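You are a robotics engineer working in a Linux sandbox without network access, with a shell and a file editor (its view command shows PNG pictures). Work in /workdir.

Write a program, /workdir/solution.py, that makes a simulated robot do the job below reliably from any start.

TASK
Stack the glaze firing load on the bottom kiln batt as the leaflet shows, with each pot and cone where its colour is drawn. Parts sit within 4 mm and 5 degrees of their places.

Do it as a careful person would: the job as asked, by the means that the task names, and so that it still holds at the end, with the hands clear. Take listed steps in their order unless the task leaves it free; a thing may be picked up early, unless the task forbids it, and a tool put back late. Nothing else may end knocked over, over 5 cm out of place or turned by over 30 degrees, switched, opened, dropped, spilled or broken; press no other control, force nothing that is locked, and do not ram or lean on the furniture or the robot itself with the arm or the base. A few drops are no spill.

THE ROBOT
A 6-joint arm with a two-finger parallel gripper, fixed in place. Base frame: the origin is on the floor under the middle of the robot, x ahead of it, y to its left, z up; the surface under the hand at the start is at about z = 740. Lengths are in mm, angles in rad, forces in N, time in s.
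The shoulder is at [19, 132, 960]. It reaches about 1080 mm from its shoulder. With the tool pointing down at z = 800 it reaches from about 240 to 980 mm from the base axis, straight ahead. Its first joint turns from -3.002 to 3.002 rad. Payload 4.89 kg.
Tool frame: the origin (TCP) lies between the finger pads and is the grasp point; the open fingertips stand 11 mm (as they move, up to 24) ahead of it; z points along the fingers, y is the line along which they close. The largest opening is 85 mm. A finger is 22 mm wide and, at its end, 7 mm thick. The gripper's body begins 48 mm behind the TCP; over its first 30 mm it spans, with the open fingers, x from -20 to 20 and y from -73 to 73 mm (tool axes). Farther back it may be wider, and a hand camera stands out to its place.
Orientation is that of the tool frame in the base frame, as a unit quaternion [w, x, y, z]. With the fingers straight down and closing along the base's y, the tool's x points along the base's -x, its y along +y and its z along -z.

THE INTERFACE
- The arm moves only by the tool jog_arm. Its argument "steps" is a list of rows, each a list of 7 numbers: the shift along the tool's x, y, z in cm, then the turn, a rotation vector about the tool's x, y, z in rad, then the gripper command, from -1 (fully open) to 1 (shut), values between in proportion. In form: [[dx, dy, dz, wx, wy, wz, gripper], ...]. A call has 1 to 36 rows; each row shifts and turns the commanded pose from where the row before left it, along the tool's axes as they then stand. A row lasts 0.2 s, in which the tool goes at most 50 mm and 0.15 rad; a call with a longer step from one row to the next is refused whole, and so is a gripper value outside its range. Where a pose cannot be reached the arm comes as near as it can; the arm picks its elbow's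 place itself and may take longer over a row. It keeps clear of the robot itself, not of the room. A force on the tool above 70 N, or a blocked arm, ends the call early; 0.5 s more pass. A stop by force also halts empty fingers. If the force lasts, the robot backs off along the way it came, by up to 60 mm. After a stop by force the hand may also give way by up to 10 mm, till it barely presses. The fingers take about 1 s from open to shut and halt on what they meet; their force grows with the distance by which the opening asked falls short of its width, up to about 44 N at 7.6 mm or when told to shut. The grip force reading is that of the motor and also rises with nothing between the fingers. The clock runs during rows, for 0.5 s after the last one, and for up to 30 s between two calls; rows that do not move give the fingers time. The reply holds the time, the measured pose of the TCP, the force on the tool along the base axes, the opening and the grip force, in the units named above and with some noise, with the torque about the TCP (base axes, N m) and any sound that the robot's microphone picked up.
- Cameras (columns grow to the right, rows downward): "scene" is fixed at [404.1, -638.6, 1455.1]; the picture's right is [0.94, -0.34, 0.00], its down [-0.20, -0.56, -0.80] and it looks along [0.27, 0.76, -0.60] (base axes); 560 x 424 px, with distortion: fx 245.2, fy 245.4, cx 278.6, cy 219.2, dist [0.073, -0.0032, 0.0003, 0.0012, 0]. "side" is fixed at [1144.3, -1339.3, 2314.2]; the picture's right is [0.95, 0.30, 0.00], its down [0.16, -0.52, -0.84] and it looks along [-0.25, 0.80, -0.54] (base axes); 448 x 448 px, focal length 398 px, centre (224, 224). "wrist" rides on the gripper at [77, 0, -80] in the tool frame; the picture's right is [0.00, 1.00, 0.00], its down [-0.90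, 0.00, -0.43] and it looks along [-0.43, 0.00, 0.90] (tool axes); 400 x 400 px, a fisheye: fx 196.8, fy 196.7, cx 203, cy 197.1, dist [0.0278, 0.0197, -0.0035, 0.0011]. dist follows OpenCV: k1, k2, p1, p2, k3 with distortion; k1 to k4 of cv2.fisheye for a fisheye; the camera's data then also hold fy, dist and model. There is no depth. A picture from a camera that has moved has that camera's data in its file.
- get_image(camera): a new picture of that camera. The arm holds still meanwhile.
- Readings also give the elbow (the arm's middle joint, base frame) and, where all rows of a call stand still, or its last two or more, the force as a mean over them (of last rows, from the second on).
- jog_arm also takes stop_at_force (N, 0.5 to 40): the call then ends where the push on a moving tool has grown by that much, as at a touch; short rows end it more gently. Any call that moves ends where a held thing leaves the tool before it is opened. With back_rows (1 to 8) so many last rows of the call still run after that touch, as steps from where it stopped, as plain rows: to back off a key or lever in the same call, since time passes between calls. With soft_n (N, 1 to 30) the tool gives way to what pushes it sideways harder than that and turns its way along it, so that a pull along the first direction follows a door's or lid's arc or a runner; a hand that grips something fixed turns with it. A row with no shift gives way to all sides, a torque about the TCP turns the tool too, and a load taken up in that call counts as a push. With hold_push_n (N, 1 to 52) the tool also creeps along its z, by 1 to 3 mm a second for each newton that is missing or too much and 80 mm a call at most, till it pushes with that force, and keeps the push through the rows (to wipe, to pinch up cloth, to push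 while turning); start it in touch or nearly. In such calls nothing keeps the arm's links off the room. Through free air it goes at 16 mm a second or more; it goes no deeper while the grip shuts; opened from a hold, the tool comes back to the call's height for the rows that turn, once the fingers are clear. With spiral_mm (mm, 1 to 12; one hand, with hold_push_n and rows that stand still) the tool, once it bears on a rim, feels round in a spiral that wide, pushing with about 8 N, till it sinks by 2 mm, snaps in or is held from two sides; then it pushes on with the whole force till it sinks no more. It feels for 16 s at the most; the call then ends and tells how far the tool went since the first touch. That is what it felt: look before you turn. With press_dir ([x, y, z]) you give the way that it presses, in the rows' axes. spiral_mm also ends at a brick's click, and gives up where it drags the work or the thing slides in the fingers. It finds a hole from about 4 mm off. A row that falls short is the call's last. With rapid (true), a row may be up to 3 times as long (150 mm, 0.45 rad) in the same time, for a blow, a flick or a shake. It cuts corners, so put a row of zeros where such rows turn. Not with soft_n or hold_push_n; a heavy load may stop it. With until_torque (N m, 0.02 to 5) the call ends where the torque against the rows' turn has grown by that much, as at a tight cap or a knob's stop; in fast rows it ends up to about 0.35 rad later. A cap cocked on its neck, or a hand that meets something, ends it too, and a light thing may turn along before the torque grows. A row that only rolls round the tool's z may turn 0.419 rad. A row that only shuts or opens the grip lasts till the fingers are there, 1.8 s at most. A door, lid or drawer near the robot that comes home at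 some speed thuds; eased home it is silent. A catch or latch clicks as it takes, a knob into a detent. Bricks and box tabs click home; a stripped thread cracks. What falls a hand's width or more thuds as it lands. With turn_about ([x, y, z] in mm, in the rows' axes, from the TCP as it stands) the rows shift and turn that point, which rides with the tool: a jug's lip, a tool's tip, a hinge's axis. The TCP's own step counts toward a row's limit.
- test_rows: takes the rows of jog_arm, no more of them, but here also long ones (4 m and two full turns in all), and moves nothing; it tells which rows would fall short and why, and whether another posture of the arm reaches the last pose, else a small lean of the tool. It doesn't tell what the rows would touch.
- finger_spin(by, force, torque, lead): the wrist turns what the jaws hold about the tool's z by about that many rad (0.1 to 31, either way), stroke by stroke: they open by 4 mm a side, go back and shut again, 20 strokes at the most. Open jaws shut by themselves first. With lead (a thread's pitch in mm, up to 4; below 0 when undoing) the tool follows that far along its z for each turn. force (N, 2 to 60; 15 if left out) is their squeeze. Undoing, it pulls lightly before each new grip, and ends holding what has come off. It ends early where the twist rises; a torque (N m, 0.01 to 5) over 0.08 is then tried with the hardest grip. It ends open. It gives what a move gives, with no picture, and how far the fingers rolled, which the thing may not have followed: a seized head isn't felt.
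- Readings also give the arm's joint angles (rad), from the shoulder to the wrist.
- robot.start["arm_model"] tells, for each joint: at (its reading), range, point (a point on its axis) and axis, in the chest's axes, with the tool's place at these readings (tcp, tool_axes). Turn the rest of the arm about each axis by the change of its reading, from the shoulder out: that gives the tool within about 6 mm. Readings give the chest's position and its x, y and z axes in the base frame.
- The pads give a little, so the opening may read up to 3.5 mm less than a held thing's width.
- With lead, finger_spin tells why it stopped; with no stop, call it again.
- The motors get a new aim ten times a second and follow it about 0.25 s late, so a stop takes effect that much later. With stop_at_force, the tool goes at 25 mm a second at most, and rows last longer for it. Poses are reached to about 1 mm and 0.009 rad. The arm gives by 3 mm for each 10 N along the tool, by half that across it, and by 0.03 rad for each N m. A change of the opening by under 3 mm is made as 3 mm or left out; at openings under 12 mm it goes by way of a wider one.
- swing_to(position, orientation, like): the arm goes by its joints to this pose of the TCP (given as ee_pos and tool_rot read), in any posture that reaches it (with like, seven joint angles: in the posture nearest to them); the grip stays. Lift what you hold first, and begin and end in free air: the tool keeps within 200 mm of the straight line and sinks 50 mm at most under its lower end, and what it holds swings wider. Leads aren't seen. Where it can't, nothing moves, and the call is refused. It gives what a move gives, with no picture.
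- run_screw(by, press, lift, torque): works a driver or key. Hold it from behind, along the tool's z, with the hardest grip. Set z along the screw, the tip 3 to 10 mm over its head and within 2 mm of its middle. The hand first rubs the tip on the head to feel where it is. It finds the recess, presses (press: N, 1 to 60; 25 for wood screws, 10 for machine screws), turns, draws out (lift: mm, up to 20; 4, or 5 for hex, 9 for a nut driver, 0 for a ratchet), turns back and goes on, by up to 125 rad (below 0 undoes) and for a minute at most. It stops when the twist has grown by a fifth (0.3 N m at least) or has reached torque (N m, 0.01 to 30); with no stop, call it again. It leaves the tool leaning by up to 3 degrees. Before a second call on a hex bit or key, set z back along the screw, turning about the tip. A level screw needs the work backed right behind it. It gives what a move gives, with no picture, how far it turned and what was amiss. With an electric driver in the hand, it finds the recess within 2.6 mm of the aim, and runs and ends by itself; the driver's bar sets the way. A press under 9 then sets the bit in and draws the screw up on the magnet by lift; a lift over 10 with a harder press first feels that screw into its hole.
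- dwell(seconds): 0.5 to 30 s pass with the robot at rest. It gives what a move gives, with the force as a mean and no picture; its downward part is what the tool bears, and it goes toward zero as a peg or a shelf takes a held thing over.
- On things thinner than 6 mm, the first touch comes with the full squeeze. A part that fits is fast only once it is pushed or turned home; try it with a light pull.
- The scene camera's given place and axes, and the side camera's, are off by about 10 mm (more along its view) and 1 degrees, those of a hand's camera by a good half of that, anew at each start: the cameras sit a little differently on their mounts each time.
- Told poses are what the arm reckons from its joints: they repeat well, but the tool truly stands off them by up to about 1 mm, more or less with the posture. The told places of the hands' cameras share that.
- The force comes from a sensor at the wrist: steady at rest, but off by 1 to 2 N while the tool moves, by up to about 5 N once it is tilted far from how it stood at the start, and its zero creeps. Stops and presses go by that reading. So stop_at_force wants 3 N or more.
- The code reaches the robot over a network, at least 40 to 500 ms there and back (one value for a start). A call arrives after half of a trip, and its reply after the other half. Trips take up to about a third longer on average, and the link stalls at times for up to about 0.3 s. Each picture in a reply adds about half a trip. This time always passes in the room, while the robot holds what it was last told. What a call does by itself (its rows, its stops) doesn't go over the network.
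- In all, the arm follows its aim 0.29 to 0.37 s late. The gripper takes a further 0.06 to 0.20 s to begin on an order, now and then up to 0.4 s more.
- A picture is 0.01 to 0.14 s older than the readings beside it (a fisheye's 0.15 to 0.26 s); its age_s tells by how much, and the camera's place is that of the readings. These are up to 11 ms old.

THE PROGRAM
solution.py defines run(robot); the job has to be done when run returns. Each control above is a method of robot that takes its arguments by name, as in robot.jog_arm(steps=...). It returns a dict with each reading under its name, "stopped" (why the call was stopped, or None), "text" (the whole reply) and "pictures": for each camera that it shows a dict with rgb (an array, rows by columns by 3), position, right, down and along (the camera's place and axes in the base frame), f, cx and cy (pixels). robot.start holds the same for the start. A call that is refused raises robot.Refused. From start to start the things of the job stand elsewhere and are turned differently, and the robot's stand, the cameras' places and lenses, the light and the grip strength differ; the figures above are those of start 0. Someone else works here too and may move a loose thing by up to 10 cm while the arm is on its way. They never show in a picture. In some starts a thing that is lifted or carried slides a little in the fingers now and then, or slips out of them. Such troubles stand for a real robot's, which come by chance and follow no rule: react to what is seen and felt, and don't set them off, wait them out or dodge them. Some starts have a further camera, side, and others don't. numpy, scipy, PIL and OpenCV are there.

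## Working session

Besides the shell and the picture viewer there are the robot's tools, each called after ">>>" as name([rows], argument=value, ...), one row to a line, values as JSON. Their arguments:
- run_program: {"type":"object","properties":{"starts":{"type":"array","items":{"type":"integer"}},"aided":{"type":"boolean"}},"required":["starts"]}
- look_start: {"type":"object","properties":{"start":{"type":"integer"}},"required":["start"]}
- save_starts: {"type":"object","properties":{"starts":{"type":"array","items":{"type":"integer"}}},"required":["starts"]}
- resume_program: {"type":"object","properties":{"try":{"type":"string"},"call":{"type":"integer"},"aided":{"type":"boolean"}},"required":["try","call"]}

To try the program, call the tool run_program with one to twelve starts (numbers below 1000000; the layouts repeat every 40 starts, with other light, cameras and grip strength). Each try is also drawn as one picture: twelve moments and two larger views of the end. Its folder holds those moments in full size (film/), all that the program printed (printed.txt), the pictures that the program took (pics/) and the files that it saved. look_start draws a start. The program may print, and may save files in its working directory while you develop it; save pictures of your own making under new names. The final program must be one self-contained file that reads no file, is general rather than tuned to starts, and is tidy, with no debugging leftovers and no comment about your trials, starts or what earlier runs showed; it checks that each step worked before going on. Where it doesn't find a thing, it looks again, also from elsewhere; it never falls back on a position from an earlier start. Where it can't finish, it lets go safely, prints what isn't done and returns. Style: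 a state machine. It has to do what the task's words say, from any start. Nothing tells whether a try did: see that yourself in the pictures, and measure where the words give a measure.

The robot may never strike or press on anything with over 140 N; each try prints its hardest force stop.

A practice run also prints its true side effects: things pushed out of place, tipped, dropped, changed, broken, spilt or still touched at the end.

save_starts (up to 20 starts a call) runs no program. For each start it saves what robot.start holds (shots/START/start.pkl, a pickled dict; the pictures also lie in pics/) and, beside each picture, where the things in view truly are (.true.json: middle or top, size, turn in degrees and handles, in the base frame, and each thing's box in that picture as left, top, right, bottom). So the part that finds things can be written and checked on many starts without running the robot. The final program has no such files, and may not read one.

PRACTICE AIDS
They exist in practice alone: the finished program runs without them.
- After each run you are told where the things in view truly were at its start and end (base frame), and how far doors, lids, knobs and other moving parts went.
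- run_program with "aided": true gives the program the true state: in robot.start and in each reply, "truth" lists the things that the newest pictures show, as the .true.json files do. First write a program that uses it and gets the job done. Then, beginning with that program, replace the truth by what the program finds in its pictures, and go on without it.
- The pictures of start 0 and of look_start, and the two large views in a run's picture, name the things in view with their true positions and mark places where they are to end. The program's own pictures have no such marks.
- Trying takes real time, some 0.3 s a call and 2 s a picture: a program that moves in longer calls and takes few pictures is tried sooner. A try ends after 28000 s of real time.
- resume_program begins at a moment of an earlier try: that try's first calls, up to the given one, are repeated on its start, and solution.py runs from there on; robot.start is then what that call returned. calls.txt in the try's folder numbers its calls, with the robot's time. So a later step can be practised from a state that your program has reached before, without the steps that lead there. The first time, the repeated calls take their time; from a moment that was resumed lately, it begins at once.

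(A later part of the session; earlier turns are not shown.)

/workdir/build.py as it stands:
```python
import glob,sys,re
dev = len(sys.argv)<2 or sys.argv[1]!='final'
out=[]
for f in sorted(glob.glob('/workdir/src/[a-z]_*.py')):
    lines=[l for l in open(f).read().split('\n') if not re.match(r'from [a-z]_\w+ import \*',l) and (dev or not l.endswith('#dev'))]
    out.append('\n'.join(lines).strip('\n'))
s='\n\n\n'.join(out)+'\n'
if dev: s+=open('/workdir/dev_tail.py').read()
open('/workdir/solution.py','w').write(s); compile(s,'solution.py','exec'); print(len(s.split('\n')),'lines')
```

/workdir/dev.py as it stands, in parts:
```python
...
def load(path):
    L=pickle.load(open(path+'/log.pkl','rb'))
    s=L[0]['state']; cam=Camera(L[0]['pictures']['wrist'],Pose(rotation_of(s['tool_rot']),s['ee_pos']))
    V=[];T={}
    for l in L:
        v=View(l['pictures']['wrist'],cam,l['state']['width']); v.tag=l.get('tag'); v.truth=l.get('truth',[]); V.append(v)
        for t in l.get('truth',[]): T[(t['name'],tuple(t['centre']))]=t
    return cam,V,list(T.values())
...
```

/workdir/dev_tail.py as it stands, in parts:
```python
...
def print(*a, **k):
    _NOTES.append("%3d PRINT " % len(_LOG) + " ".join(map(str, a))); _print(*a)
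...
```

```bash
cd /workdir; ls runs | tail -8; grep -n "INJECT" -A400 runs/026_start2113/notes.txt | grep -v "candidates\|track\|recheck .* pot\|review\|outline" | cut -c1-230 | head -170
```

```text
026_start2084
026_start2085
026_start2089
026_start2093
026_start2099
026_start2102
026_start2107
026_start2113
305:279 1321 INJECT cone 53.09
306-283 PRINT carry: the cone has left the fingers
307-283 1329 == RECOVER
308-285 1331 == SEEK
309-291 1343 recheck red cone <830.7 389.6 750.7 y89.7 t0.5> 0.69 193 0.67
310-291 1344 recheck grey cone <831.0 330.0 750.7 y85.8 t0.4> 0.64 189 0.58
311-291 1345 found white cone <793.5 287.1 753.5 y-159.3 t90.0> 0.56 338 True
313-291 1345 == CHOOSE
314-291 1350 plan step 8: grey cone at [36.0, 0.0] on the holder <830.6 330.0 749.0 y87.7 t0.0> 2.52 (15.00 None 0.00 4.00 0.00 4.19 [0.24 1.03 0.94 1.96 1.57 0.81])
315-291 1350 == LOCATE
316-293 1361 locate [1.53 -0.43 -0.00] 0.73 0.94 79 (0.99 0.95 0.97)
317-293 1361 == PICK
318-296 1368 gripped <0.2 -0.2 -0.1 y-0.0 t0.1> [-0.40 -0.50 -1.40] 13.60 26.90
319-298 1373 == CARRY
320-299 1378 == PLACE
321-300 1380 in hand True [0.21 0.36 -0.01] 0.23 0.66 25 13.60
323-302 1385 in hand True [0.53 0.01 0.00] 0.09 0.71 25 13.60
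325-303 1394 probe 0 True [-0.25 0.17 0.64] [-0.30 -0.20 -0.40]
326-303 1394 == RELEASE
327-305 1398 == CHECK
329-306 1399 check <-0.7 0.4 -0.0 y-119.9 t0.0> 0.75 79
330-306 1399 == CHOOSE
331-306 1402 plan step 8: red cone at [-36.0, 0.0] on the holder <830.6 390.0 749.0 y88.9 t0.0> 2.56 (15.00 None 0.00 4.00 0.00 4.19 [0.31 1.10 0.79 1.89 1.57 0.85])
332-306 1402 == LOCATE
333-308 1409 locate [1.39 -0.49 -0.00] 0.71 0.99 79 (1.00 0.95)
334-308 1409 == PICK
335-311 1416 gripped <-0.0 0.1 0.4 y0.2 t0.2> [-0.40 0.00 -0.80] 13.60 26.50
336-313 1421 == CARRY
337-314 1426 == PLACE
338-315 1428 in hand True [0.38 0.36 0.01] -0.06 0.67 25 13.60
340-317 1434 in hand True [0.36 0.00 0.01] -0.03 0.61 25 13.60
342-319 1443 probe 0 True [-0.28 -0.32 0.61] [-0.90 0.10 -0.60]
343-319 1443 == RELEASE
344-321 1447 == CHECK
346-322 1448 check <-1.1 0.6 -0.0 y-120.1 t0.0> 0.66 79
347-322 1448 == CHOOSE
348-322 1448 plan step 8: white cone at [0.0, 0.0] on the holder <793.5 287.1 753.5 y-159.3 t90.0> inf None
349-322 1554 plan aside cone inf None
350-322 1567 plan drag 3.29 ([-0.05 -8.84 15.25] <798.9 272.9 786.6 y110.7 t180.0> [0.18 0.91 1.18 2.09 1.57 1.39] <786.4 305.8 753.5 y-159.3 t90.0>)
351-322 1567 == LOCATE
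352-324 1593 locate [0.11 0.16 0.00] 0.64 0.95 117 (0.96)
353-324 1593 == DRAG
354-327 1603 hooked <0.7 0.2 0.2 y0.0 t0.1> [-0.03 0.75 -0.21] [-0.40 -0.50 0.10]
355-328 1604 dragged True [-0.43 2.35 -0.51] [-0.50 -0.70 -1.20]
356-329 1606 == SEEK
357-335 1620 recheck white cone <801.8 291.2 753.0 y-169.3 t90.0> 0.64 314 0.06
358-335 1620 found white cone <801.8 291.1 753.5 y-169.3 t90.0> 0.62 314 True
359-335 1620 == CHOOSE
360-335 1620 plan step 8: white cone at [0.0, 0.0] on the holder <801.8 291.1 753.5 y-169.3 t90.0> inf None
361-335 1696 plan aside cone inf None
362-335 1719 plan drag 4.11 ([-0.05 -8.84 15.25] <804.7 276.2 786.6 y100.7 t180.0> [0.19 0.92 1.15 2.07 1.57 1.57] <799.5 271.3 753.5 y-169.3 t90.0>)
363-335 1719 == LOCATE
364-337 1747 locate [0.23 0.09 0.00] 0.63 0.91 117 (0.94)
365-337 1747 == DRAG
366-340 1757 hooked <0.5 -0.3 -1.0 y0.2 t0.4> [-0.44 0.46 0.99] [-0.50 -1.00 0.10]
367-341 1758 dragged True [-1.84 -2.54 -0.51] [0.20 0.00 -2.10]
368-342 1760 == SEEK
369-348 1775 recheck white cone <806.3 292.2 753.3 y-176.7 t90.5> 0.54 338 0.07
370-348 1775 found white cone <806.4 292.4 753.5 y-176.8 t90.0> 0.54 338 True
371-348 1776 == CHOOSE
372-348 1776 plan step 8: white cone at [0.0, 0.0] on the holder <806.4 292.4 753.5 y-176.8 t90.0> inf None
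373-348 1849 plan aside cone inf None
374-348 1858 plan drag 3.52 ([-0.05 -8.84 15.25] <807.3 277.1 786.6 y-86.8 t180.0> [0.19 0.93 1.14 2.06 1.57 -1.44] <807.5 272.4 753.5 y-176.8 t90.0>)
375-348 1858 == LOCATE
376-350 1897 locate [-0.47 0.05 0.00] 0.71 0.84 112 (0.82)
377-350 1897 == DRAG
378-353 1911 hooked <0.1 1.0 0.3 y0.1 t0.3> [-0.96 -0.20 -0.31] [-1.00 0.40 0.40]
379-354 1914 dragged True [-0.26 -1.20 -0.51] [-0.20 -0.90 -0.50]
380-355 1917 == SEEK
381-361 1938 recheck white cone <813.1 294.0 754.3 y179.9 t90.8> 0.53 346 0.18
382-361 1938 found white cone <813.2 294.0 753.6 y179.8 t90.0> 0.50 346 True
383-361 1938 == CHOOSE
384-361 1938 plan step 8: white cone at [0.0, 0.0] on the holder <813.2 294.0 753.6 y179.8 t90.0> inf None
385-361 2021 plan aside cone inf None
386-361 2030 plan drag 3.52 ([-0.05 -8.84 15.25] <813.2 278.8 786.6 y-90.2 t180.0> [0.19 0.94 1.11 2.05 1.57 -1.38] <813.2 274.0 753.6 y179.8 t90.0>)
387-361 2030 == LOCATE
388-363 2077 locate [-0.29 -0.28 0.00] 0.70 0.80 112 (0.79)
389-363 2077 == DRAG
390-366 2091 hooked <0.3 0.1 -0.7 y0.1 t0.1> [-0.08 -0.29 0.69] [-1.80 0.30 1.90]
391-367 2094 dragged True [-0.18 -8.09 0.59] [-1.10 -0.80 2.00]
392-368 2097 == SEEK
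393-374 2117 recheck white cone <813.8 293.8 754.1 y-179.7 t91.9> 0.53 346 0.24
394-374 2117 found white cone <814.0 293.8 753.5 y-179.8 t90.0> 0.51 346 True
395-374 2117 == CHOOSE
396-374 2117 plan step 8: white cone at [0.0, 0.0] on the holder <814.0 293.8 753.5 y-179.8 t90.0> inf None
397-374 2185 plan aside cone inf None
398-374 2195 plan drag 3.52 ([-0.05 -8.84 15.25] <814.1 278.6 786.6 y-89.8 t180.0> [0.19 0.95 1.10 2.05 1.57 -1.39] <814.0 273.8 753.5 y-179.8 t90.0>)
399-374 2195 == LOCATE
400-376 2230 locate [-0.44 -0.56 0.00] 0.68 0.82 112 (0.80)
401-376 2230 == DRAG
402-379 2240 hooked <0.4 -0.0 0.9 y0.1 t0.1> [0.02 -0.44 -0.91] [-1.60 0.20 0.80]
403-380 2244 dragged False [0.32 -23.34 -1.01] [-0.30 0.80 0.50]
404-381 2247 == SEEK
405-387 2261 recheck white cone <814.6 286.3 753.4 y-179.9 t89.8> 0.58 346 0.35
406-387 2262 found white cone <814.9 286.5 753.5 y179.9 t90.0> 0.53 346 True
407-387 2262 == CHOOSE
408-387 2262 plan step 8: white cone at [0.0, 0.0] on the holder <814.9 286.5 753.5 y179.9 t90.0> inf None
409-387 2325 plan aside cone 25.07 (1.30 None 35 11.00 -0.38 3.14 True 33.87 [0.25 1.08 0.86 1.74 1.90 -1.02] <777.0 -214.7 753.5 y73.3 t90.0>)
410-387 2325 == LOCATE
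411-389 2348 locate [-0.10 0.43 0.00] 0.65 0.90 112 (0.91)
412-389 2348 == PICK
413-391 PRINT pick: the hand didn't get down to the cone freely
414-391 2352 == RECOVER
415-392 2353 == SEEK
416-398 2368 recheck white cone <813.9 286.7 753.7 y-179.9 t92.1> 0.53 346 0.50
417-398 2368 == CHOOSE
418-398 2368 plan step 8: white cone at [0.0, 0.0] on the holder <814.1 286.6 753.5 y179.8 t90.0> inf None
419-398 2438 plan aside cone inf None
420-398 2447 plan drag 3.32 ([-0.05 -8.84 15.25] <814.1 271.3 786.6 y-90.2 t180.0> [0.18 0.94 1.11 2.05 1.57 -1.39] <814.0 274.6 753.5 y179.8 t90.0>)
421-398 2447 == LOCATE
422-400 2482 locate [-0.11 -0.10 0.00] 0.68 0.82 112 (0.82)
423-400 2482 == DRAG
424-403 2490 hooked <-0.2 0.2 0.9 y0.0 t0.2> [-0.19 0.18 -0.91] [-1.40 0.10 0.90]
425-404 2492 dragged False [0.01 -14.82 -1.11] [-0.90 0.90 0.50]
426-405 2494 == SEEK
427-411 2506 recheck white cone <814.5 282.9 753.7 y-179.8 t90.6> 0.56 346 0.52
428-411 2506 == CHOOSE
429-411 2506 plan step 8: white cone at [0.0, 0.0] on the holder <814.5 281.3 753.5 y-179.7 t90.0> inf None
430-411 2562 plan aside cone 24.74 (1.30 None 35 11.00 -0.38 3.14 True 27.50 [0.26 1.02 1.00 1.92 1.94 -1.30] <777.0 -214.7 753.5 y73.3 t90.0>)
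431-411 2562 == LOCATE
432-413 2587 locate [-0.12 0.77 0.00] 0.67 0.93 112 (0.94)
433-413 2587 == PICK
434-416 2595 gripped <-0.6 0.1 -1.2 y-0.4 t0.2> [-0.90 -0.70 1.10] 6.40 11.60
435-416 PRINT pick: the fingers shut to 6 mm on the cone
436-416 2595 == RECOVER
437-418 2598 == SEEK
438-424 2610 recheck white cone <814.3 290.6 754.4 y-178.4 t92.2> 0.53 346 0.48
439-424 2610 == CHOOSE
440-424 2610 plan step 8: white cone at [0.0, 0.0] on the holder <814.5 288.0 753.6 y-178.4 t90.0> inf None
441-424 2656 plan aside cone inf None
442-424 2672 plan drag 3.32 ([-0.05 -8.84 15.25] <814.9 272.8 786.6 y-88.4 t180.0> [0.18 0.94 1.11 2.05 1.57 -1.42] <814.8 276.0 753.6 y-178.4 t90.0>)
443-424 2672 == LOCATE
444-426 2697 locate [-0.15 1.42 0.00] 0.68 0.83 112 (0.84)
445-426 2697 == DRAG
446-429 2705 hooked <-0.2 -0.6 -1.2 y-0.1 t0.5> [0.60 0.18 1.19] [-1.00 0.10 0.00]
447-430 2707 dragged False [0.40 -16.42 -0.41] [-1.10 0.50 -1.70]
448-431 2709 == SEEK
449-437 2722 recheck white cone <815.7 290.0 753.3 y-179.8 t89.6> 0.56 346 0.34
450-437 2722 found white cone <815.8 290.1 753.5 y-179.8 t90.0> 0.53 346 True
451-437 2722 == CHOOSE
452-437 2722 plan step 8: white cone at [0.0, 0.0] on the holder <815.8 290.1 753.5 y-179.8 t90.0> inf None
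453-437 2771 plan aside cone inf None
454-437 2787 plan drag 3.52 ([-0.05 -8.84 15.25] <815.9 274.9 786.6 y-89.8 t180.0> [0.18 0.95 1.10 2.05 1.57 -1.39] <815.9 270.1 753.5 y-179.8 t90.0>)
455-437 2787 == LOCATE
456-439 2828 locate [-0.34 -0.92 0.00] 0.66 0.82 112 (0.81)
457-439 2828 == DRAG
458-442 2841 hooked <0.7 -0.0 1.2 y-0.2 t0.3> [0.04 -0.68 -1.21] [-2.00 0.10 -1.00]
459-443 2844 dragged True [0.34 -7.38 0.99] [-0.70 0.50 -0.90]
460-444 2846 == SEEK
461-450 2866 recheck white cone <816.1 288.6 753.7 y-179.7 t91.1> 0.55 346 0.21
462-450 2866 found white cone <816.2 288.7 753.5 y-179.8 t90.0> 0.51 346 True
463-450 2866 == CHOOSE
464-450 2866 plan step 8: white cone at [0.0, 0.0] on the holder <816.2 288.7 753.5 y-179.8 t90.0> inf None
465-450 2933 plan aside cone inf None
466-450 2943 plan drag 3.33 ([-0.05 -8.84 15.25] <816.3 273.4 786.6 y-89.8 t180.0> [0.18 0.95 1.10 2.05 1.57 -1.40] <816.2 276.7 753.5 y-179.8 t90.0>)
467-450 2943 == LOCATE
468-452 2979 locate [-0.31 -0.30 0.00] 0.72 0.82 112 (0.80)
469-452 2979 == DRAG
470-455 2992 hooked <-0.1 0.2 0.7 y-0.1 t0.5> [-0.16 0.08 -0.71] [-1.10 0.30 -1.40]
471-456 2995 dragged True [-0.46 -5.52 -0.61] [0.00 0.40 -1.90]
472-457 2998 == SEEK
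473-463 3013 recheck white cone <815.2 290.3 753.3 y-170.5 t91.7> 0.59 346 0.15
474-463 3013 found white cone <815.2 290.1 753.5 y-170.4 t90.0> 0.59 338 True
475-463 3013 == CHOOSE
476-463 3013 plan step 8: white cone at [0.0, 0.0] on the holder <815.2 290.1 753.5 y-170.4 t90.0> inf None
477-463 3082 plan aside cone inf None
478-463 3097 plan drag 3.52 ([-0.05 -8.84 15.25] <817.8 275.1 786.6 y-80.4 t180.0> [0.18 0.95 1.09 2.04 1.57 -1.56] <818.5 270.4 753.5 y-170.4 t90.0>)
479-463 3097 == LOCATE
480-465 3129 locate [-0.16 -0.40 0.00] 0.72 0.89 112 (0.90)
481-465 3129 == DRAG
```

```bash
cd /workdir && python - <<'E'
import pickle
st,L,_=pickle.load(open('runs/026_start2113/log.pkl','rb'))
for i,(n,k,o) in enumerate(L):
    if o.get('stopped') and 'stop_at_force' not in k or '70' in str(o.get('stopped')): print(i+1,n,{a:b for a,b in k.items() if a!='steps'},o['stopped'],o['ee_pos'],o['ft_force'],o['width'])
E
grep -n -i "force\|70" runs/026_start2113/calls.txt | grep -v stop_at_force | head
```

```text
328 jog_arm {'stop_at_force': 10.0} stopped in row 3: the force on the tool passed its limit at 70 N (the readings are from after the stop); the commanded pose is now the measured one [798.6, 275.4, 786.1] [-0.5, -0.7, -1.2] 0.0
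56:56 170.7 s jog_arm
57:57 170.9 s get_image
70:70 203.5 s jog_arm
97:97 270.7 s jog_arm
98:98 270.9 s get_image
170:170 459.7 s get_image
257:257 670.4 s jog_arm
270:270 700.1 s jog_arm
271:271 702.5 s jog_arm
272:272 702.7 s get_image
```

```bash
cd /workdir && python build.py >/dev/null; for r in runs/0{09,11,12,13,14,17,18,19,20,21,23,24,25}_*; do [ -f $r/printed.txt ] && ! grep -q inject $r/printed.txt && echo "$(basename $r) $(grep -h 'left the\|held thing left' $r/printed.txt | sed 's/has left the fingers//; s/stopped in row.*/LEFT/' | tr '\n' ';') $(grep -c 'is stacked' $r/printed.txt)"; done > v/slips.txt; wc -l v/slips.txt; grep ";" v/slips.txt; for r in runs/0{09,11,12,13,14,17,18,19,20,21,23,25}_*; do [ -f $r/notes.txt ] && grep -B3 "PRINT.*held thing left" $r/notes.txt >/dev/null && echo $r $(grep -B30 "PRINT.*held thing left" $r/notes.txt | grep " plan" | tail -1 | cut -c1-60); done
```

```text
86 v/slips.txt
009_start6 pick: LEFT; 0
011_start13 pick: LEFT; 0
014_start102 pick: the setter ; 1
014_start63 carry: LEFT; 1
019_start1044 pick: LEFT; 1
021_start1146 pick: LEFT; 0
023_start1181 carry: LEFT; 1
023_start1185 pick: LEFT; 1
024_start2000 pick: LEFT; 1
024_start2015 pick: the setter ; 0
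024_start2020 pick: LEFT; 0
025_start2015 pick: the setter ; 1
runs/009_start6 149 720 plan step 4: white prop at [88.0, -58.0] on the bat
runs/011_start13 160 828 plan aside <626.3 438.3 762.0 y-52.3 t90.0> 4.41 ((
runs/014_start63 45 337 plan step 2: white setter at [-60.0, 32.0] on the b
runs/018_start1008 314 1494 plan aside cone 24.83 (1.30 None 21 11.00 -0.38 3.1
runs/018_start1021 220 1122 plan aside holder 5.31 (2.00 None 0 7.00 -0.42 3.14
runs/018_start1036 71 329 plan step 2: white setter at [-60.0, 32.0] on the b
runs/019_start1044 235 1159 plan step 7: terracotta holder at [0.0, -48.0] on t
runs/021_start1146 249 1120 plan step 7: terracotta holder at [0.0, -48.0] on t
runs/023_start1181 155 1069 plan step 4: white prop at [-88.0, -58.0] on the ba
runs/023_start1185 45 324 plan step 2: white setter at [-60.0, 32.0] on the b
```

```bash
cd /workdir && for s in 2089 2102; do echo == $s; grep "INJECT" -A400 runs/026_start$s/notes.txt | grep "plan aside\|plan drag\|gripped\|PRINT\|found .* cone\|dragged\|touch\|check <" | cut -c1-210 | head -62; done
```

```text
== 2089
382 PRINT carry: the cone has left the fingers
390 1689 found red cone <843.0 485.7 753.5 y-10.7 t90.0> 0.57 305 True
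390 1824 plan aside cone 25.21 (1.30 None 35 11.00 -0.38 3.14 True 27.50 [0.36 1.24 0.62 2.07 1.24 2.15] <799.2 -32.5 753.5 y87.5 t90.0>)
394 PRINT pick: the hand didn't get down to the cone freely
401 1998 plan aside cone 26.69 (1.30 None 35 11.00 -0.38 3.14 True 27.50 [0.36 1.24 0.63 2.08 1.24 2.15] <799.2 -32.5 753.5 y87.5 t90.0>)
406 PRINT pick: the hand didn't get down to the cone freely
413 2139 plan aside cone inf None
413 2145 plan drag 4.50 ([-0.05 -8.84 15.25] <845.5 499.2 789.0 y-100.9 t157.1> [0.33 1.17 0.74 2.13 1.23 -1.01] <844.8 495.3 753.5 y-10.9 t90.0>)
419 2196 dragged True [2.30 7.12 -0.48] [1.00 1.20 4.50]
426 2271 plan aside cone 25.78 (1.30 None 35 11.00 0.38 0.00 True 27.50 [0.36 1.25 0.61 2.07 1.25 -0.98] <797.7 -93.8 753.5 y132.6 t90.0>)
431 2304 gripped <0.4 -0.5 -1.4 y-0.1 t0.4> [-0.40 -1.00 10.20] 7.80 18.20
431 PRINT pick: the fingers shut to 8 mm on the cone
439 2379 plan aside cone inf None
439 2385 plan drag 4.44 ([-0.05 -8.84 15.25] <845.5 494.3 789.0 y-101.5 t157.1> [0.33 1.16 0.77 2.14 1.23 -1.01] <844.8 490.5 753.5 y-11.5 t90.0>)
445 2441 dragged True [2.19 13.25 -0.38] [2.60 1.00 4.90]
452 2501 plan aside cone 28.09 (1.30 None 35 11.00 -0.38 3.14 True 27.50 [0.36 1.23 0.65 2.10 1.25 2.18] <799.2 -32.5 753.5 y87.5 t90.0>)
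456 PRINT pick: the hand didn't get down to the cone freely
463 2595 plan aside cone inf None
463 2598 plan drag 4.26 ([-0.05 -8.84 15.25] <844.8 497.3 789.0 y-102.7 t157.1> [0.33 1.16 0.77 2.15 1.23 -0.98] <844.0 493.5 753.5 y-12.7 t90.0>)
469 2630 dragged False [2.88 16.05 -0.58] [1.30 -1.10 5.10]
476 2692 plan aside cone 26.72 (1.30 None 35 11.00 -0.61 3.14 True 27.50 [0.31 1.19 0.84 2.37 1.05 2.18] <787.2 -54.7 753.5 y35.9 t90.0>)
481 2722 gripped <2.0 1.7 -2.1 y-0.1 t0.6> [3.90 1.80 11.60] 5.30 27.60
481 PRINT pick: the fingers shut to 5 mm on the cone
489 2792 plan aside cone inf None
489 2795 plan drag 4.46 ([-0.05 -8.84 15.25] <845.8 498.4 789.0 y-101.7 t157.1> [0.33 1.17 0.75 2.14 1.23 -1.00] <845.1 494.5 753.5 y-11.7 t90.0>)
495 2849 dragged False [2.47 15.59 -0.57] [1.00 -1.90 6.60]
502 2936 plan aside cone 27.41 (1.30 None 35 11.00 0.38 0.00 True 27.50 [0.36 1.26 0.60 2.06 1.24 -0.99] <797.7 -93.8 753.5 y132.6 t90.0>)
507 2983 gripped <0.3 -0.1 -2.1 y-0.2 t0.2> [1.00 -1.50 11.00] 6.50 7.10
507 PRINT pick: the fingers shut to 6 mm on the cone
515 3076 plan aside cone inf None
515 3080 plan drag 4.48 ([-0.05 -8.84 15.25] <845.5 493.8 789.0 y-99.1 t157.1> [0.32 1.17 0.75 2.11 1.22 -1.05] <844.9 489.8 753.5 y-9.1 t90.0>)
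521 3125 dragged False [1.95 17.17 -0.67] [1.90 -0.40 2.70]
528 3142 found red cone <842.2 477.4 753.5 y-8.4 t90.0> 0.50 298 True
528 3203 plan aside cone inf None
528 3207 plan drag 4.48 ([-0.05 -8.84 15.25] <844.5 493.2 789.0 y-98.4 t157.1> [0.32 1.17 0.75 2.11 1.22 -1.07] <844.0 489.3 753.5 y-8.4 t90.0>)
534 3255 dragged False [2.46 15.40 -0.28] [1.50 -1.20 5.40]
541 3340 plan aside cone inf None
541 3344 plan drag 4.35 ([-0.05 -8.84 15.25] <844.6 498.5 789.0 y-101.7 t157.1> [0.33 1.17 0.76 2.14 1.23 -1.00] <843.9 494.7 753.5 y-11.7 t90.0>)
547 3393 dragged False [3.49 15.10 -0.48] [1.70 -0.70 4.70]
554 3475 plan aside cone 27.00 (1.30 None 35 11.00 0.61 0.00 True 27.50 [0.31 1.19 0.85 2.37 1.05 -0.96] <797.7 -93.8 753.5 y132.6 t90.0>)
559 3528 gripped <-1.9 -0.1 -1.1 y-0.2 t0.7> [-0.10 1.50 10.70] 5.90 26.10
559 PRINT pick: the fingers shut to 6 mm on the cone
579 PRINT Not done: step 7: terracotta holder at [0.0, -48.0] on the shelf
579 PRINT Not done: step 8: red cone at [-36.0, 0.0] on the holder
579 PRINT Not done: step 8: white cone at [0.0, 0.0] on the holder
579 PRINT Not done: step 8: grey cone at [36.0, 0.0] on the holder
== 2102
317 PRINT carry: the cone has left the fingers
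325 1477 found red cone <862.9 362.8 760.5 y171.8 t89.6> 0.56 239 False
330 1499 gripped <-0.1 0.5 -0.4 y-0.2 t0.2> [0.00 -0.50 0.10] 13.50 18.80
343 1550 check <0.0 -0.2 -0.0 y-120.2 t0.0> 0.76 79
343 1619 plan aside cone inf None
343 1621 plan drag 4.14 ([-0.01 -8.90 15.88] <861.2 347.0 793.7 y-98.2 t180.0> [0.25 1.13 0.71 1.84 1.57 -1.17] <861.2 350.9 760.5 y171.8 t89.6>)
349 1662 dragged False [-0.80 -13.63 -0.62] [-0.10 0.10 -0.70]
356 1681 found red cone <828.2 371.3 753.5 y178.8 t90.0> 0.62 304 True
356 1820 plan aside cone inf None
356 1832 plan drag 3.67 ([-0.05 -8.84 15.25] <828.0 356.0 786.6 y-91.2 t180.0> [0.28 1.06 0.88 1.94 1.57 -1.27] <828.9 401.3 753.5 y178.8 t90.0>)
362 1891 dragged False [0.17 33.79 -1.71] [-0.60 -0.90 -1.10]
369 1916 found red cone <818.1 370.0 753.5 y172.7 t90.0> 0.45 304 True
369 2017 plan aside cone 8.15 (1.30 None 28 11.00 -0.96 0.00 True 27.50 [0.00 1.02 1.37 2.58 0.62 1.79] <749.0 -300.2 749.0 y67.6 t0.0>)
374 2073 gripped <-2.1 -0.3 0.2 y0.0 t0.3> [-0.90 -1.10 3.90] 13.50 18.70
375 PRINT pick: the cone has left the fingers
383 2103 found red cone <819.1 373.7 753.6 y168.6 t90.0> 0.53 317 True
383 2185 plan aside cone 8.40 (1.30 None 35 11.00 -0.79 0.00 True 27.50 [0.04 0.97 1.39 2.59 0.81 1.91] <692.8 -345.3 749.0 y62.5 t0.0>)
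389 2234 gripped <-1.4 0.4 0.9 y0.1 t0.1> [2.70 -3.10 1.40] 12.50 16.30
390 PRINT pick: the cone has left the fingers
398 2258 found red cone <816.4 382.8 753.5 y-174.0 t90.0> 0.47 304 True
398 2326 plan aside cone inf None
398 2327 plan drag inf None
398 PRINT choose: there is no grip for step 8: red cone at [-36.0, 0.0] on the holder
404 2437 plan aside cone inf None
404 2444 plan drag 4.36 ([-0.05 -8.84 15.25] <818.9 361.8 788.3 y-84.0 t168.5> [0.34 1.09 0.81 1.85 1.77 -1.33] <820.5 402.5 753.6 y-174.0 t90.0>)
410 2488 dragged True [-0.01 3.18 -0.81] [-1.70 -0.10 3.40]
417 2501 found red cone <824.7 382.0 753.5 y-176.3 t90.0> 0.53 298 True
417 2558 plan aside cone inf None
417 2566 plan drag 3.40 ([-0.05 -8.84 15.25] <825.7 366.8 786.6 y-86.3 t180.0> [0.29 1.06 0.87 1.93 1.57 -1.35] <823.4 401.9 753.5 y-176.3 t90.0>)
423 2599 dragged False [-1.49 23.09 -2.01] [0.30 -1.20 -1.20]
430 2614 found red cone <823.3 373.7 753.6 y152.9 t90.0> 0.48 296 True
430 2672 plan aside cone 25.17 (1.30 None 35 11.00 -0.38 3.14 True 27.50 [0.34 1.24 0.50 1.46 1.83 -0.72] <769.6 -229.5 753.5 y72.1 t90.0>)
435 2701 gripped <-0.6 -0.1 -1.3 y-0.1 t0.1> [-1.40 -1.60 9.00] 8.50 20.50
435 PRINT pick: the fingers shut to 8 mm on the cone
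443 2773 plan aside cone inf None
443 2776 plan drag 3.46 ([-0.05 -8.84 15.25] <821.0 367.7 788.3 y-120.0 t168.5> [0.25 0.97 1.10 2.21 1.43 -0.79] <815.6 358.4 753.6 y150.0 t90.0>)
449 2835 dragged False [-10.97 -19.46 -1.11] [0.10 -0.60 -1.90]
456 2856 found red cone <833.0 370.7 753.5 y153.4 t90.0> 0.55 338 True
456 2930 plan aside cone inf None
456 2934 plan drag 3.27 ([-0.05 -8.84 15.25] <826.2 357.1 786.6 y-116.6 t180.0> [0.28 1.05 0.89 1.94 1.57 -0.83] <824.1 352.8 753.5 y153.4 t90.0>)
462 2982 dragged False [-9.97 -19.51 -0.61] [0.50 0.00 -1.00]
469 3002 found red cone <829.4 370.3 753.5 y141.5 t90.0> 0.50 296 True
469 3076 plan aside cone inf None
469 3077 plan drag 3.16 ([-0.05 -8.84 15.25] <820.0 358.3 786.6 y-128.5 t180.0> [0.28 1.04 0.92 1.96 1.57 -0.62] <817.0 354.7 753.5 y141.5 t90.0>)
475 3127 dragged True [-4.12 -6.51 -0.41] [-0.20 -0.90 0.00]
482 3151 found red cone <834.2 365.6 753.6 y130.1 t90.0> 0.55 330 True
482 3217 plan aside cone inf None
482 3218 plan drag 3.23 ([-0.05 -8.84 15.25] <822.5 355.8 786.6 y-139.9 t180.0> [0.28 1.04 0.91 1.95 1.57 -0.42] <818.8 352.8 753.6 y130.1 t90.0>)
488 3260 dragged False [-18.78 -14.08 -2.21] [0.70 -0.60 -1.50]
495 3282 found red cone <820.4 380.3 753.6 y133.5 t90.0> 0.53 330 True
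495 3353 plan aside cone inf None
495 3353 plan drag inf None
495 PRINT choose: there is no grip for step 8: red cone at [-36.0, 0.0] on the holder
501 3469 plan aside cone inf None
501 3469 plan drag inf None
501 PRINT choose: there is no grip for step 8: red cone at [-36.0, 0.0] on the holder
507 3561 plan aside cone inf None
507 3561 plan drag inf None
507 PRINT choose: there is no grip for step 8: red cone at [-36.0, 0.0] on the holder
513 3662 plan aside cone inf None
513 3662 plan drag inf None
513 PRINT choose: there is no grip for step 8: red cone at [-36.0, 0.0] on the holder
```

```bash
cd /workdir && for s in 2084 2085 2093 2099 2107; do echo == $s; grep "INJECT" -A400 runs/026_start$s/notes.txt | grep "plan aside\|plan drag\|PRINT\|found .* cone\|dragged" | cut -c1-170 | head -24; done; for s in 2084 2085 2089 2093 2099 2102 2107 2113; do echo == $s; grep -A28 "FORCED" runs/026_start$s/notes.txt | grep "FORCED\|dragged\|gripped\|found" | grep -v "FORCED drag setter" | cut -c1-170| head -9; done
```

```text
== 2084
326 PRINT carry: the cone has left the fingers
334 1415 found red cone <849.1 374.9 749.0 y83.1 t0.0> 0.66 189 True
363 PRINT The load is stacked.
== 2085
357 PRINT carry: the cone has left the fingers
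365 1609 found red cone <833.8 454.1 763.9 y83.5 t102.6> 0.48 303 False
365 1752 plan aside cone 24.08 (1.30 None 21 11.00 -0.38 0.00 True 27.50 [0.48 1.04 1.21 2.78 1.87 -2.63] <755.0 -243.6 753.5 y120.5 t90.0>)
371 PRINT pick: the cone has left the fingers
379 1830 found red cone <833.9 454.0 763.8 y82.1 t103.4> 0.45 338 False
379 1924 plan aside cone 24.10 (1.30 None 21 11.00 -0.38 0.00 True 27.50 [0.50 1.05 1.17 2.73 1.94 -2.61] <755.0 -243.6 753.5 y120.5 t90.0>)
393 2114 plan aside cone 6.88 (1.30 None 21 11.00 0.61 3.14 True 27.50 [-0.74 0.76 1.73 2.69 0.99 -1.21] <730.0 -258.3 749.0 y-21.1 t0.0>)
399 PRINT pick: the cone has left the fingers
407 2186 found red cone <755.4 -245.1 753.6 y115.9 t90.0> 0.58 327 True
407 2257 plan aside cone 6.89 (1.30 None 21 11.00 0.61 3.14 True 27.50 [-0.74 0.76 1.76 2.77 1.01 -1.11] <730.0 -258.3 749.0 y-21.1 t0.0>)
413 PRINT pick: the cone has left the fingers
421 2306 found red cone <754.2 -244.7 753.6 y117.5 t90.0> 0.57 319 True
421 2388 plan aside cone 6.88 (1.30 None 21 11.00 0.61 3.14 True 27.50 [-0.74 0.76 1.75 2.75 1.00 -1.15] <730.0 -258.3 749.0 y-21.1 t0.0>)
442 2482 found red cone <732.7 -261.1 749.0 y11.6 t0.0> 0.76 165 True
474 PRINT The load is stacked.
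== 2093
283 PRINT carry: the cone has left the fingers
291 1310 found white cone <563.9 -173.4 753.5 y6.3 t90.0> 0.61 314 True
322 1544 plan aside cone 8.79 (1.30 None 35 11.00 0.61 3.14 True 33.87 [-0.32 0.59 2.29 3.30 2.03 0.78] <656.5 397.7 749.0 y33.7 t0.0>)
328 PRINT pick: the cone has left the fingers
336 1605 found white cone <571.0 -179.8 753.5 y14.4 t90.0> 0.55 330 True
336 1754 plan aside cone inf None
336 1762 plan drag 3.17 ([-0.05 -8.84 15.25] <567.1 -165.1 786.6 y-75.6 t180.0> [-0.57 0.44 2.06 2.50 1.57 -2.39] <568.0 -168.2 753.5 y14.4 t90.0>)
342 1811 dragged False [-3.05 15.02 -2.21] [0.50 0.00 -0.20]
349 1836 found white cone <562.7 -181.5 753.5 y12.5 t90.0> 0.60 337 True
349 1953 plan aside cone 8.59 (1.30 None 21 11.00 0.79 3.14 True 27.50 [-0.27 0.69 2.25 3.37 2.25 0.93] <656.5 397.7 749.0 y64.1 t0.0>)
390 PRINT The load is stacked.
== 2099
287 PRINT carry: the cone has left the fingers
295 1299 found white cone <821.0 358.0 762.9 y137.5 t100.1> 0.70 298 False
329 1509 plan aside cone 24.76 (1.30 None 21 11.00 0.38 3.14 True 33.87 [0.26 0.91 1.56 3.11 1.54 -0.36] <796.5 -214.2 753.5 y73.8 t90.0>)
345 1714 plan aside cone 6.99 (1.30 None 21 11.00 0.61 3.14 True 27.50 [-0.53 0.80 1.80 3.18 1.37 -0.30] <768.7 -126.1 749.0 y-10.1 t0.0>)
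435 PRINT The load is stacked.
== 2107
330 PRINT carry: the cone has left the fingers
338 1357 found grey cone <822.7 278.4 763.6 y72.9 t102.7> 0.50 271 False
360 1553 plan aside cone 9.13 (1.30 None 28 11.00 0.61 3.14 True 27.50 [0.32 0.96 1.62 3.34 1.97 0.50] <738.1 -238.2 749.0 y-19.4 t0.0>)
426 PRINT The load is stacked.
== 2084
 51  352 dragged False [-12.67 5.20 -0.09] [0.90 -0.60 3.40]
 63  427 gripped <-0.3 0.3 -0.2 y-0.3 t0.2> [-0.30 0.60 0.20] 50.80 21.10
234 1084 FORCED drag pot 0.69 <738.0 -275.3 764.0 y78.8 t77.3> <727.4 -281.0 764.0 y78.8 t77.3> <705.3 -293.0 819.7 y-151.7 t180.0>
240 1106 dragged False [-13.45 -7.75 -1.78] [-1.10 1.10 0.00]
247 1125 found green pot <735.9 -273.8 764.0 y-64.0 t77.3> 0.49 305 True
252 1147 gripped <-0.3 0.4 -1.0 y-0.1 t0.4> [-1.00 -0.30 1.20] 45.50 21.30
== 2085
 52  418 dragged False [-14.27 -0.54 -1.01] [1.70 1.50 2.10]
 59  450 found white setter <909.4 -43.4 746.5 y63.1 t14.5> 0.67 289 False
 64  471 gripped <0.3 -0.1 -0.1 y0.0 t0.2> [-0.50 -0.90 -0.10] 50.80 28.80
166  839 FORCED drag prop 9.75 <615.0 -132.3 753.0 y-94.6 t90.0> <627.0 -133.2 753.0 y-94.6 t90.0> <583.0 -130.0 792.2 y175.4 t157.1>
172  856 dragged False [13.20 -0.54 -1.24] [-2.30 -0.30 3.40]
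179  874 FORCED ends inf <626.2 -132.9 753.0 y-94.4 t90.0> None None
184  894 gripped <-0.8 0.7 -0.2 y0.3 t0.1> [-0.50 -0.40 0.00] 25.90 28.90
200  947 gripped <0.2 -0.5 0.5 y0.2 t0.4> [-0.60 -0.30 -0.10] 25.90 28.80
== 2089
 52  443 dragged False [-13.19 3.95 -0.15] [1.60 -0.30 4.00]
 64  496 gripped <-0.3 0.5 -0.8 y0.2 t0.3> [-0.10 0.00 1.10] 49.90 23.30
 74  531 found white setter <943.6 0.3 749.1 y18.7 t20.9> 0.62 277 False
166  851 FORCED drag prop 2.14 <638.9 -104.1 753.0 y-93.8 t90.0> <626.9 -103.3 753.0 y-93.8 t90.0> <607.5 -102.2 789.9 y176.2 t180.0>
172  868 dragged False [-14.20 0.92 -0.26] [2.00 0.10 3.10]
180  887 found white prop <633.3 -104.0 753.0 y-94.1 t90.0> 0.58 355 True
180  887 FORCED ends inf <633.3 -104.0 753.0 y-94.1 t90.0> None None
185  903 gripped <-0.6 0.4 0.0 y0.2 t0.4> [0.10 0.20 3.50] 25.70 30.40
202  949 found white prop <766.3 243.8 751.9 y69.5 t0.0> 0.30 378 True
== 2093
 51  417 dragged False [-10.85 -9.76 -0.26] [1.10 2.80 5.10]
 63  474 gripped <0.2 0.4 0.1 y-0.2 t0.4> [-0.10 0.70 0.20] 50.40 21.40
136  747 FORCED drag prop 2.69 <815.1 456.6 753.0 y97.3 t90.0> <827.0 458.1 753.0 y97.3 t90.0> <846.9 461.0 792.2 y-172.7 t157.1>
142  765 dragged False [14.92 2.09 -0.64] [-1.70 1.60 4.40]
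149  785 found white prop <815.5 456.4 753.0 y97.4 t90.0> 0.69 354 True
149  785 FORCED ends inf <815.5 456.4 753.0 y97.4 t90.0> None None
154  806 gripped <0.6 -0.2 0.4 y-0.3 t0.2> [0.00 0.60 0.40] 26.00 21.30
169  853 gripped <-0.1 0.1 0.4 y-0.1 t0.4> [0.10 0.80 -0.20] 26.00 21.50
== 2099
 51  416 dragged False [-13.42 4.18 -0.29] [1.40 -0.10 2.20]
 63  466 gripped <-0.3 -0.3 -0.3 y0.1 t0.2> [0.00 -0.20 0.90] 50.20 21.10
136  742 FORCED drag prop 2.14 <616.3 -228.5 753.0 y-90.5 t90.0> <628.3 -228.6 753.0 y-90.5 t90.0> <584.9 -228.6 789.9 y179.5 t180.0>
142  764 dragged False [14.53 0.46 -0.66] [-1.50 -0.80 3.00]
149  779 found white prop <621.8 -228.3 753.0 y-90.5 t90.0> 0.61 319 True
149  780 FORCED ends inf <621.8 -228.3 753.0 y-90.5 t90.0> None None
154  799 gripped <0.3 0.4 0.2 y0.4 t0.2> [-0.10 -0.50 0.30] 25.70 21.00
172  850 gripped <0.4 -0.3 0.6 y0.3 t0.5> [0.40 -1.10 0.80] 25.70 21.30
== 2102
 52  478 dragged False [-13.10 5.32 -0.75] [0.10 -1.70 2.00]
 64  529 gripped <-0.5 -0.4 -0.3 y0.3 t0.6> [0.10 0.70 2.30] 50.80 15.60
137  810 FORCED drag prop 2.13 <616.9 -401.3 753.0 y-47.9 t90.0> <607.9 -409.4 753.0 y-47.9 t90.0> <593.7 -422.6 789.9 y42.1 t180.0>
143  833 dragged False [-12.26 -8.82 -0.77] [1.70 0.10 0.60]
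150  850 FORCED ends 3.35 <607.6 -407.8 753.0 y-47.8 t90.0> <901.7 -291.0 762.0 y-59.3 t90.0> <580.6 -432.4 758.1 y132.2 t180.0>
155  862 gripped <-0.9 -0.2 0.1 y0.4 t0.5> [0.40 -0.50 -0.50] 72.80 20.70
168  907 gripped <0.3 -0.1 0.0 y0.2 t0.5> [0.20 0.10 -0.40] 26.00 18.20
== 2107
 52  417 dragged False [-12.66 6.21 -0.79] [2.50 -1.50 2.90]
 64  468 gripped <-0.3 -0.8 -0.7 y0.1 t0.2> [1.20 -0.50 3.00] 49.20 20.60
137  737 FORCED drag prop 2.13 <619.6 -389.9 753.0 y-87.9 t90.0> <607.6 -390.3 753.0 y-87.9 t90.0> <588.2 -391.3 789.9 y-177.9 t180.0>
143  759 dragged False [-13.81 -0.75 -0.86] [2.00 0.40 2.90]
150  776 FORCED ends 3.36 <611.8 -390.8 753.0 y-88.0 t90.0> <654.5 -440.4 753.0 y-77.2 t90.0> <575.4 -392.1 758.1 y92.0 t180.0>
155  789 gripped <-0.2 0.0 0.7 y0.0 t0.5> [0.40 0.40 0.90] 72.80 20.60
169  829 found white prop <650.6 -422.7 753.0 y-77.4 t90.0> 0.60 327 True
174  848 gripped <0.2 0.7 0.4 y-0.5 t0.5> [0.40 -0.10 1.10] 26.00 20.00
== 2113
 52  464 dragged False [-14.07 5.61 -0.33] [2.00 1.40 2.80]
 59  492 found white setter <936.4 -298.8 749.0 y107.1 t0.0> 0.66 278 True
 64  517 gripped <0.2 -0.1 0.4 y0.1 t0.1> [-0.50 1.00 -0.60] 50.90 26.20
137  798 FORCED drag prop 3.05 <627.9 -259.4 753.0 y-85.5 t90.0> <616.0 -260.3 753.0 y-85.5 t90.0> <590.7 -262.6 791.6 y-175.5 t168.5>
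143  819 dragged False [-14.88 -1.47 -0.86] [1.50 -0.10 1.10]
151  840 FORCED ends inf <620.8 -259.6 753.0 y-85.3 t90.0> None None
157  863 gripped <0.8 -0.6 -0.5 y-0.3 t0.4> [0.60 0.10 -0.80] 25.90 26.40
173  913 gripped <-0.4 0.2 0.4 y-0.2 t0.5> [-0.90 -0.20 -0.50] 25.90 26.30
```

```bash
cd /workdir && for r in runs/0{19,20,21,23,25,26}_*; do [ -f $r/notes.txt ] && { n=$(grep -c "== NUDGE" $r/notes.txt); [ $n -gt 0 ] && echo "$(basename $r): $(grep -B8 '== NUDGE' $r/notes.txt | grep ' plan step' | awk '{print $1,$6,$7}' | tr '\n' ';') inspections $(grep '== INSPECT' $r/notes.txt | awk '{print $1}' | tr '\n' ' ')"; }; done; grep -h "review step 7" runs/0{20,21,23,25,26}_*/notes.txt | awk '{print $13,$14,$16}' | tr -d '<y' | awk '{printf "%.1f ", sqrt($1*$1+$2*$2)}'; echo; grep -n "def tool_rotation" -A8 src/a_geo.py; grep -n "def rides_on" -A10 src/*.py; grep -n "class Body" -A62 src/b_shape.py
```

```text
019_start1040: 243 terracotta holder; inspections 183 308 
019_start1042: 247 terracotta holder;310 terracotta holder; inspections 174 304 320 
019_start1043: 342 terracotta holder; inspections 191 336 353 
019_start1046: 287 terracotta holder; inspections 173 281 296 
019_start1055: 316 terracotta holder; inspections 176 310 325 
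020_start1085: 267 terracotta holder; inspections 187 329 
020_start1088: 321 terracotta holder; inspections 171 309 332 
020_start1089: 274 terracotta holder;285 terracotta holder; inspections 196 348 
020_start1093: 58 white setter;108 yellow pot;212 white setter; inspections 206 221 335 
020_start1101: 274 terracotta holder;347 terracotta holder;370 grey cone;393 terracotta holder;404 red cone; inspections 172 335 358 381 415 
021_start1131: 262 terracotta holder;341 terracotta holder; inspections 173 329 351 
021_start1141: 380 terracotta holder;391 terracotta holder; inspections 174 368 400 
021_start1156: 260 terracotta holder; inspections 174 322 
021_start1186: 344 terracotta holder; inspections 184 332 354 
023_start1168: 325 terracotta holder; inspections 182 313 334 
023_start1169: 255 terracotta holder; inspections 181 322 
023_start1181: 341 red cone; inspections 190 329 352 
023_start1184: 323 white cone; inspections 188 311 332 
023_start1185: 330 terracotta holder; inspections 190 318 341 
023_start1266: 332 grey cone;354 terracotta holder; inspections 182 320 342 363 
025_start2020: 237 terracotta holder; inspections 174 298 
025_start2025: 314 terracotta holder; inspections 179 302 323 
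025_start2042: 314 terracotta holder;324 red cone; inspections 179 302 334 
026_start2084: 273 terracotta holder; inspections 185 350 
026_start2085: 104 white setter; inspections 238 461 
026_start2099: 388 terracotta holder;411 red cone; inspections 202 376 399 422 
026_start2107: 283 terracotta holder;402 terracotta holder; inspections 223 390 413 
026_start2113: 263 terracotta holder; inspections 203 584 
0.1 0.1 2.6 0.0 0.3 1.0 1.1 0.6 0.4 1.0 0.4 1.0 0.1 0.4 5.7 0.1 0.3 0.7 2.7 0.2 3.5 0.2 1.0 0.5 0.4 0.2 0.6 0.1 1.0 0.3 1.4 0.0 0.3 0.9 1.3 2.0 0.3 1.7 0.1 3.0 0.3 1.6 0.4 0.4 1.5 1.1 0.3 1.2 0.6 1.2 0.9 0.8 0.7 0.4 2.6 2.2 0.8 0.3 
118:def tool_rotation(yaw, lean=0.0, lean_yaw=None):
119-    """Fingers down with the camera looking towards yaw; they lean towards lean_yaw."""
120-    towards = heading(yaw if lean_yaw is None else lean_yaw)
121-    return rot(np.cross(towards, UP) * lean) @ rot_z(yaw) @ np.diag([-1.0, 1.0, -1.0])
122-
123-
124-# ---------------------------------------------------------------- the arm
125-
126-ARM_FOOT, STAND_RADIUS, STAND_TOP = np.array([60.0, 0.0, 960.0]), 255.0, 815.0
src/g_search.py:224:def rides_on(body, base):
src/g_search.py-225-    """Whether a body stands in a hollow of another."""
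src/g_search.py-226-    shape, seats = HOLLOWS.get(base.shape, (None, None))
src/g_search.py-227-    return (body.shape is shape and body.pose.tilt < 0.3
src/g_search.py-228-            and np.linalg.norm(base.pose.to_world(seats) - body.pose.p, axis=1).min() < 7)
src/g_search.py-229-
src/g_search.py-230-
src/g_search.py-231-def overlap(a, b):
src/g_search.py-232-    """Whether two bodies claim much of the same space."""
src/g_search.py-233-    if np.linalg.norm(a.centre - b.centre) > a.shape.radius + b.shape.radius or rides_on(a, b) or rides_on(b, a):
src/g_search.py-234-        return False
105:class Body:
106-    """A shape at a pose, with how far a fit may move it and how well the last fit went."""
107-
108-    sunk = -np.inf
109-
110-    def __init__(self, shape, pose, give=None, colour=None):
111-        self.shape, self.pose, self.give, self.colour = shape, pose, give, colour
112-        self.support = self.match = 0.0
113-        self.seen = 0
114-
115-    @property
116-    def centre(self):
117-        return self.pose.to_world(self.shape.middle)
118-
119-    @property
120-    def bottom(self):
121-        return self.pose.p[2] + (self.shape.corners @ self.pose.R[2]).min()
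122-
123-    @property
124-    def top(self):
125-        return self.pose.p[2] + (self.shape.corners @ self.pose.R[2]).max()
126-
127-    def gap(self, points):
128-        return self.shape.gap(self.pose.to_local(points))
129-
130-    def beside(self, point):
131-        """How far a point lies outside the footprint of a level slab (negative inside)."""
132-        return (np.abs(self.pose.to_local(point)) - self.shape.corners.max(0))[:2].max()
133-
134-    def hides(self, points, eye, swell=-0.3):
135-        return self.shape.hides(self.pose.to_local(points), self.pose.to_local(eye), swell)
```

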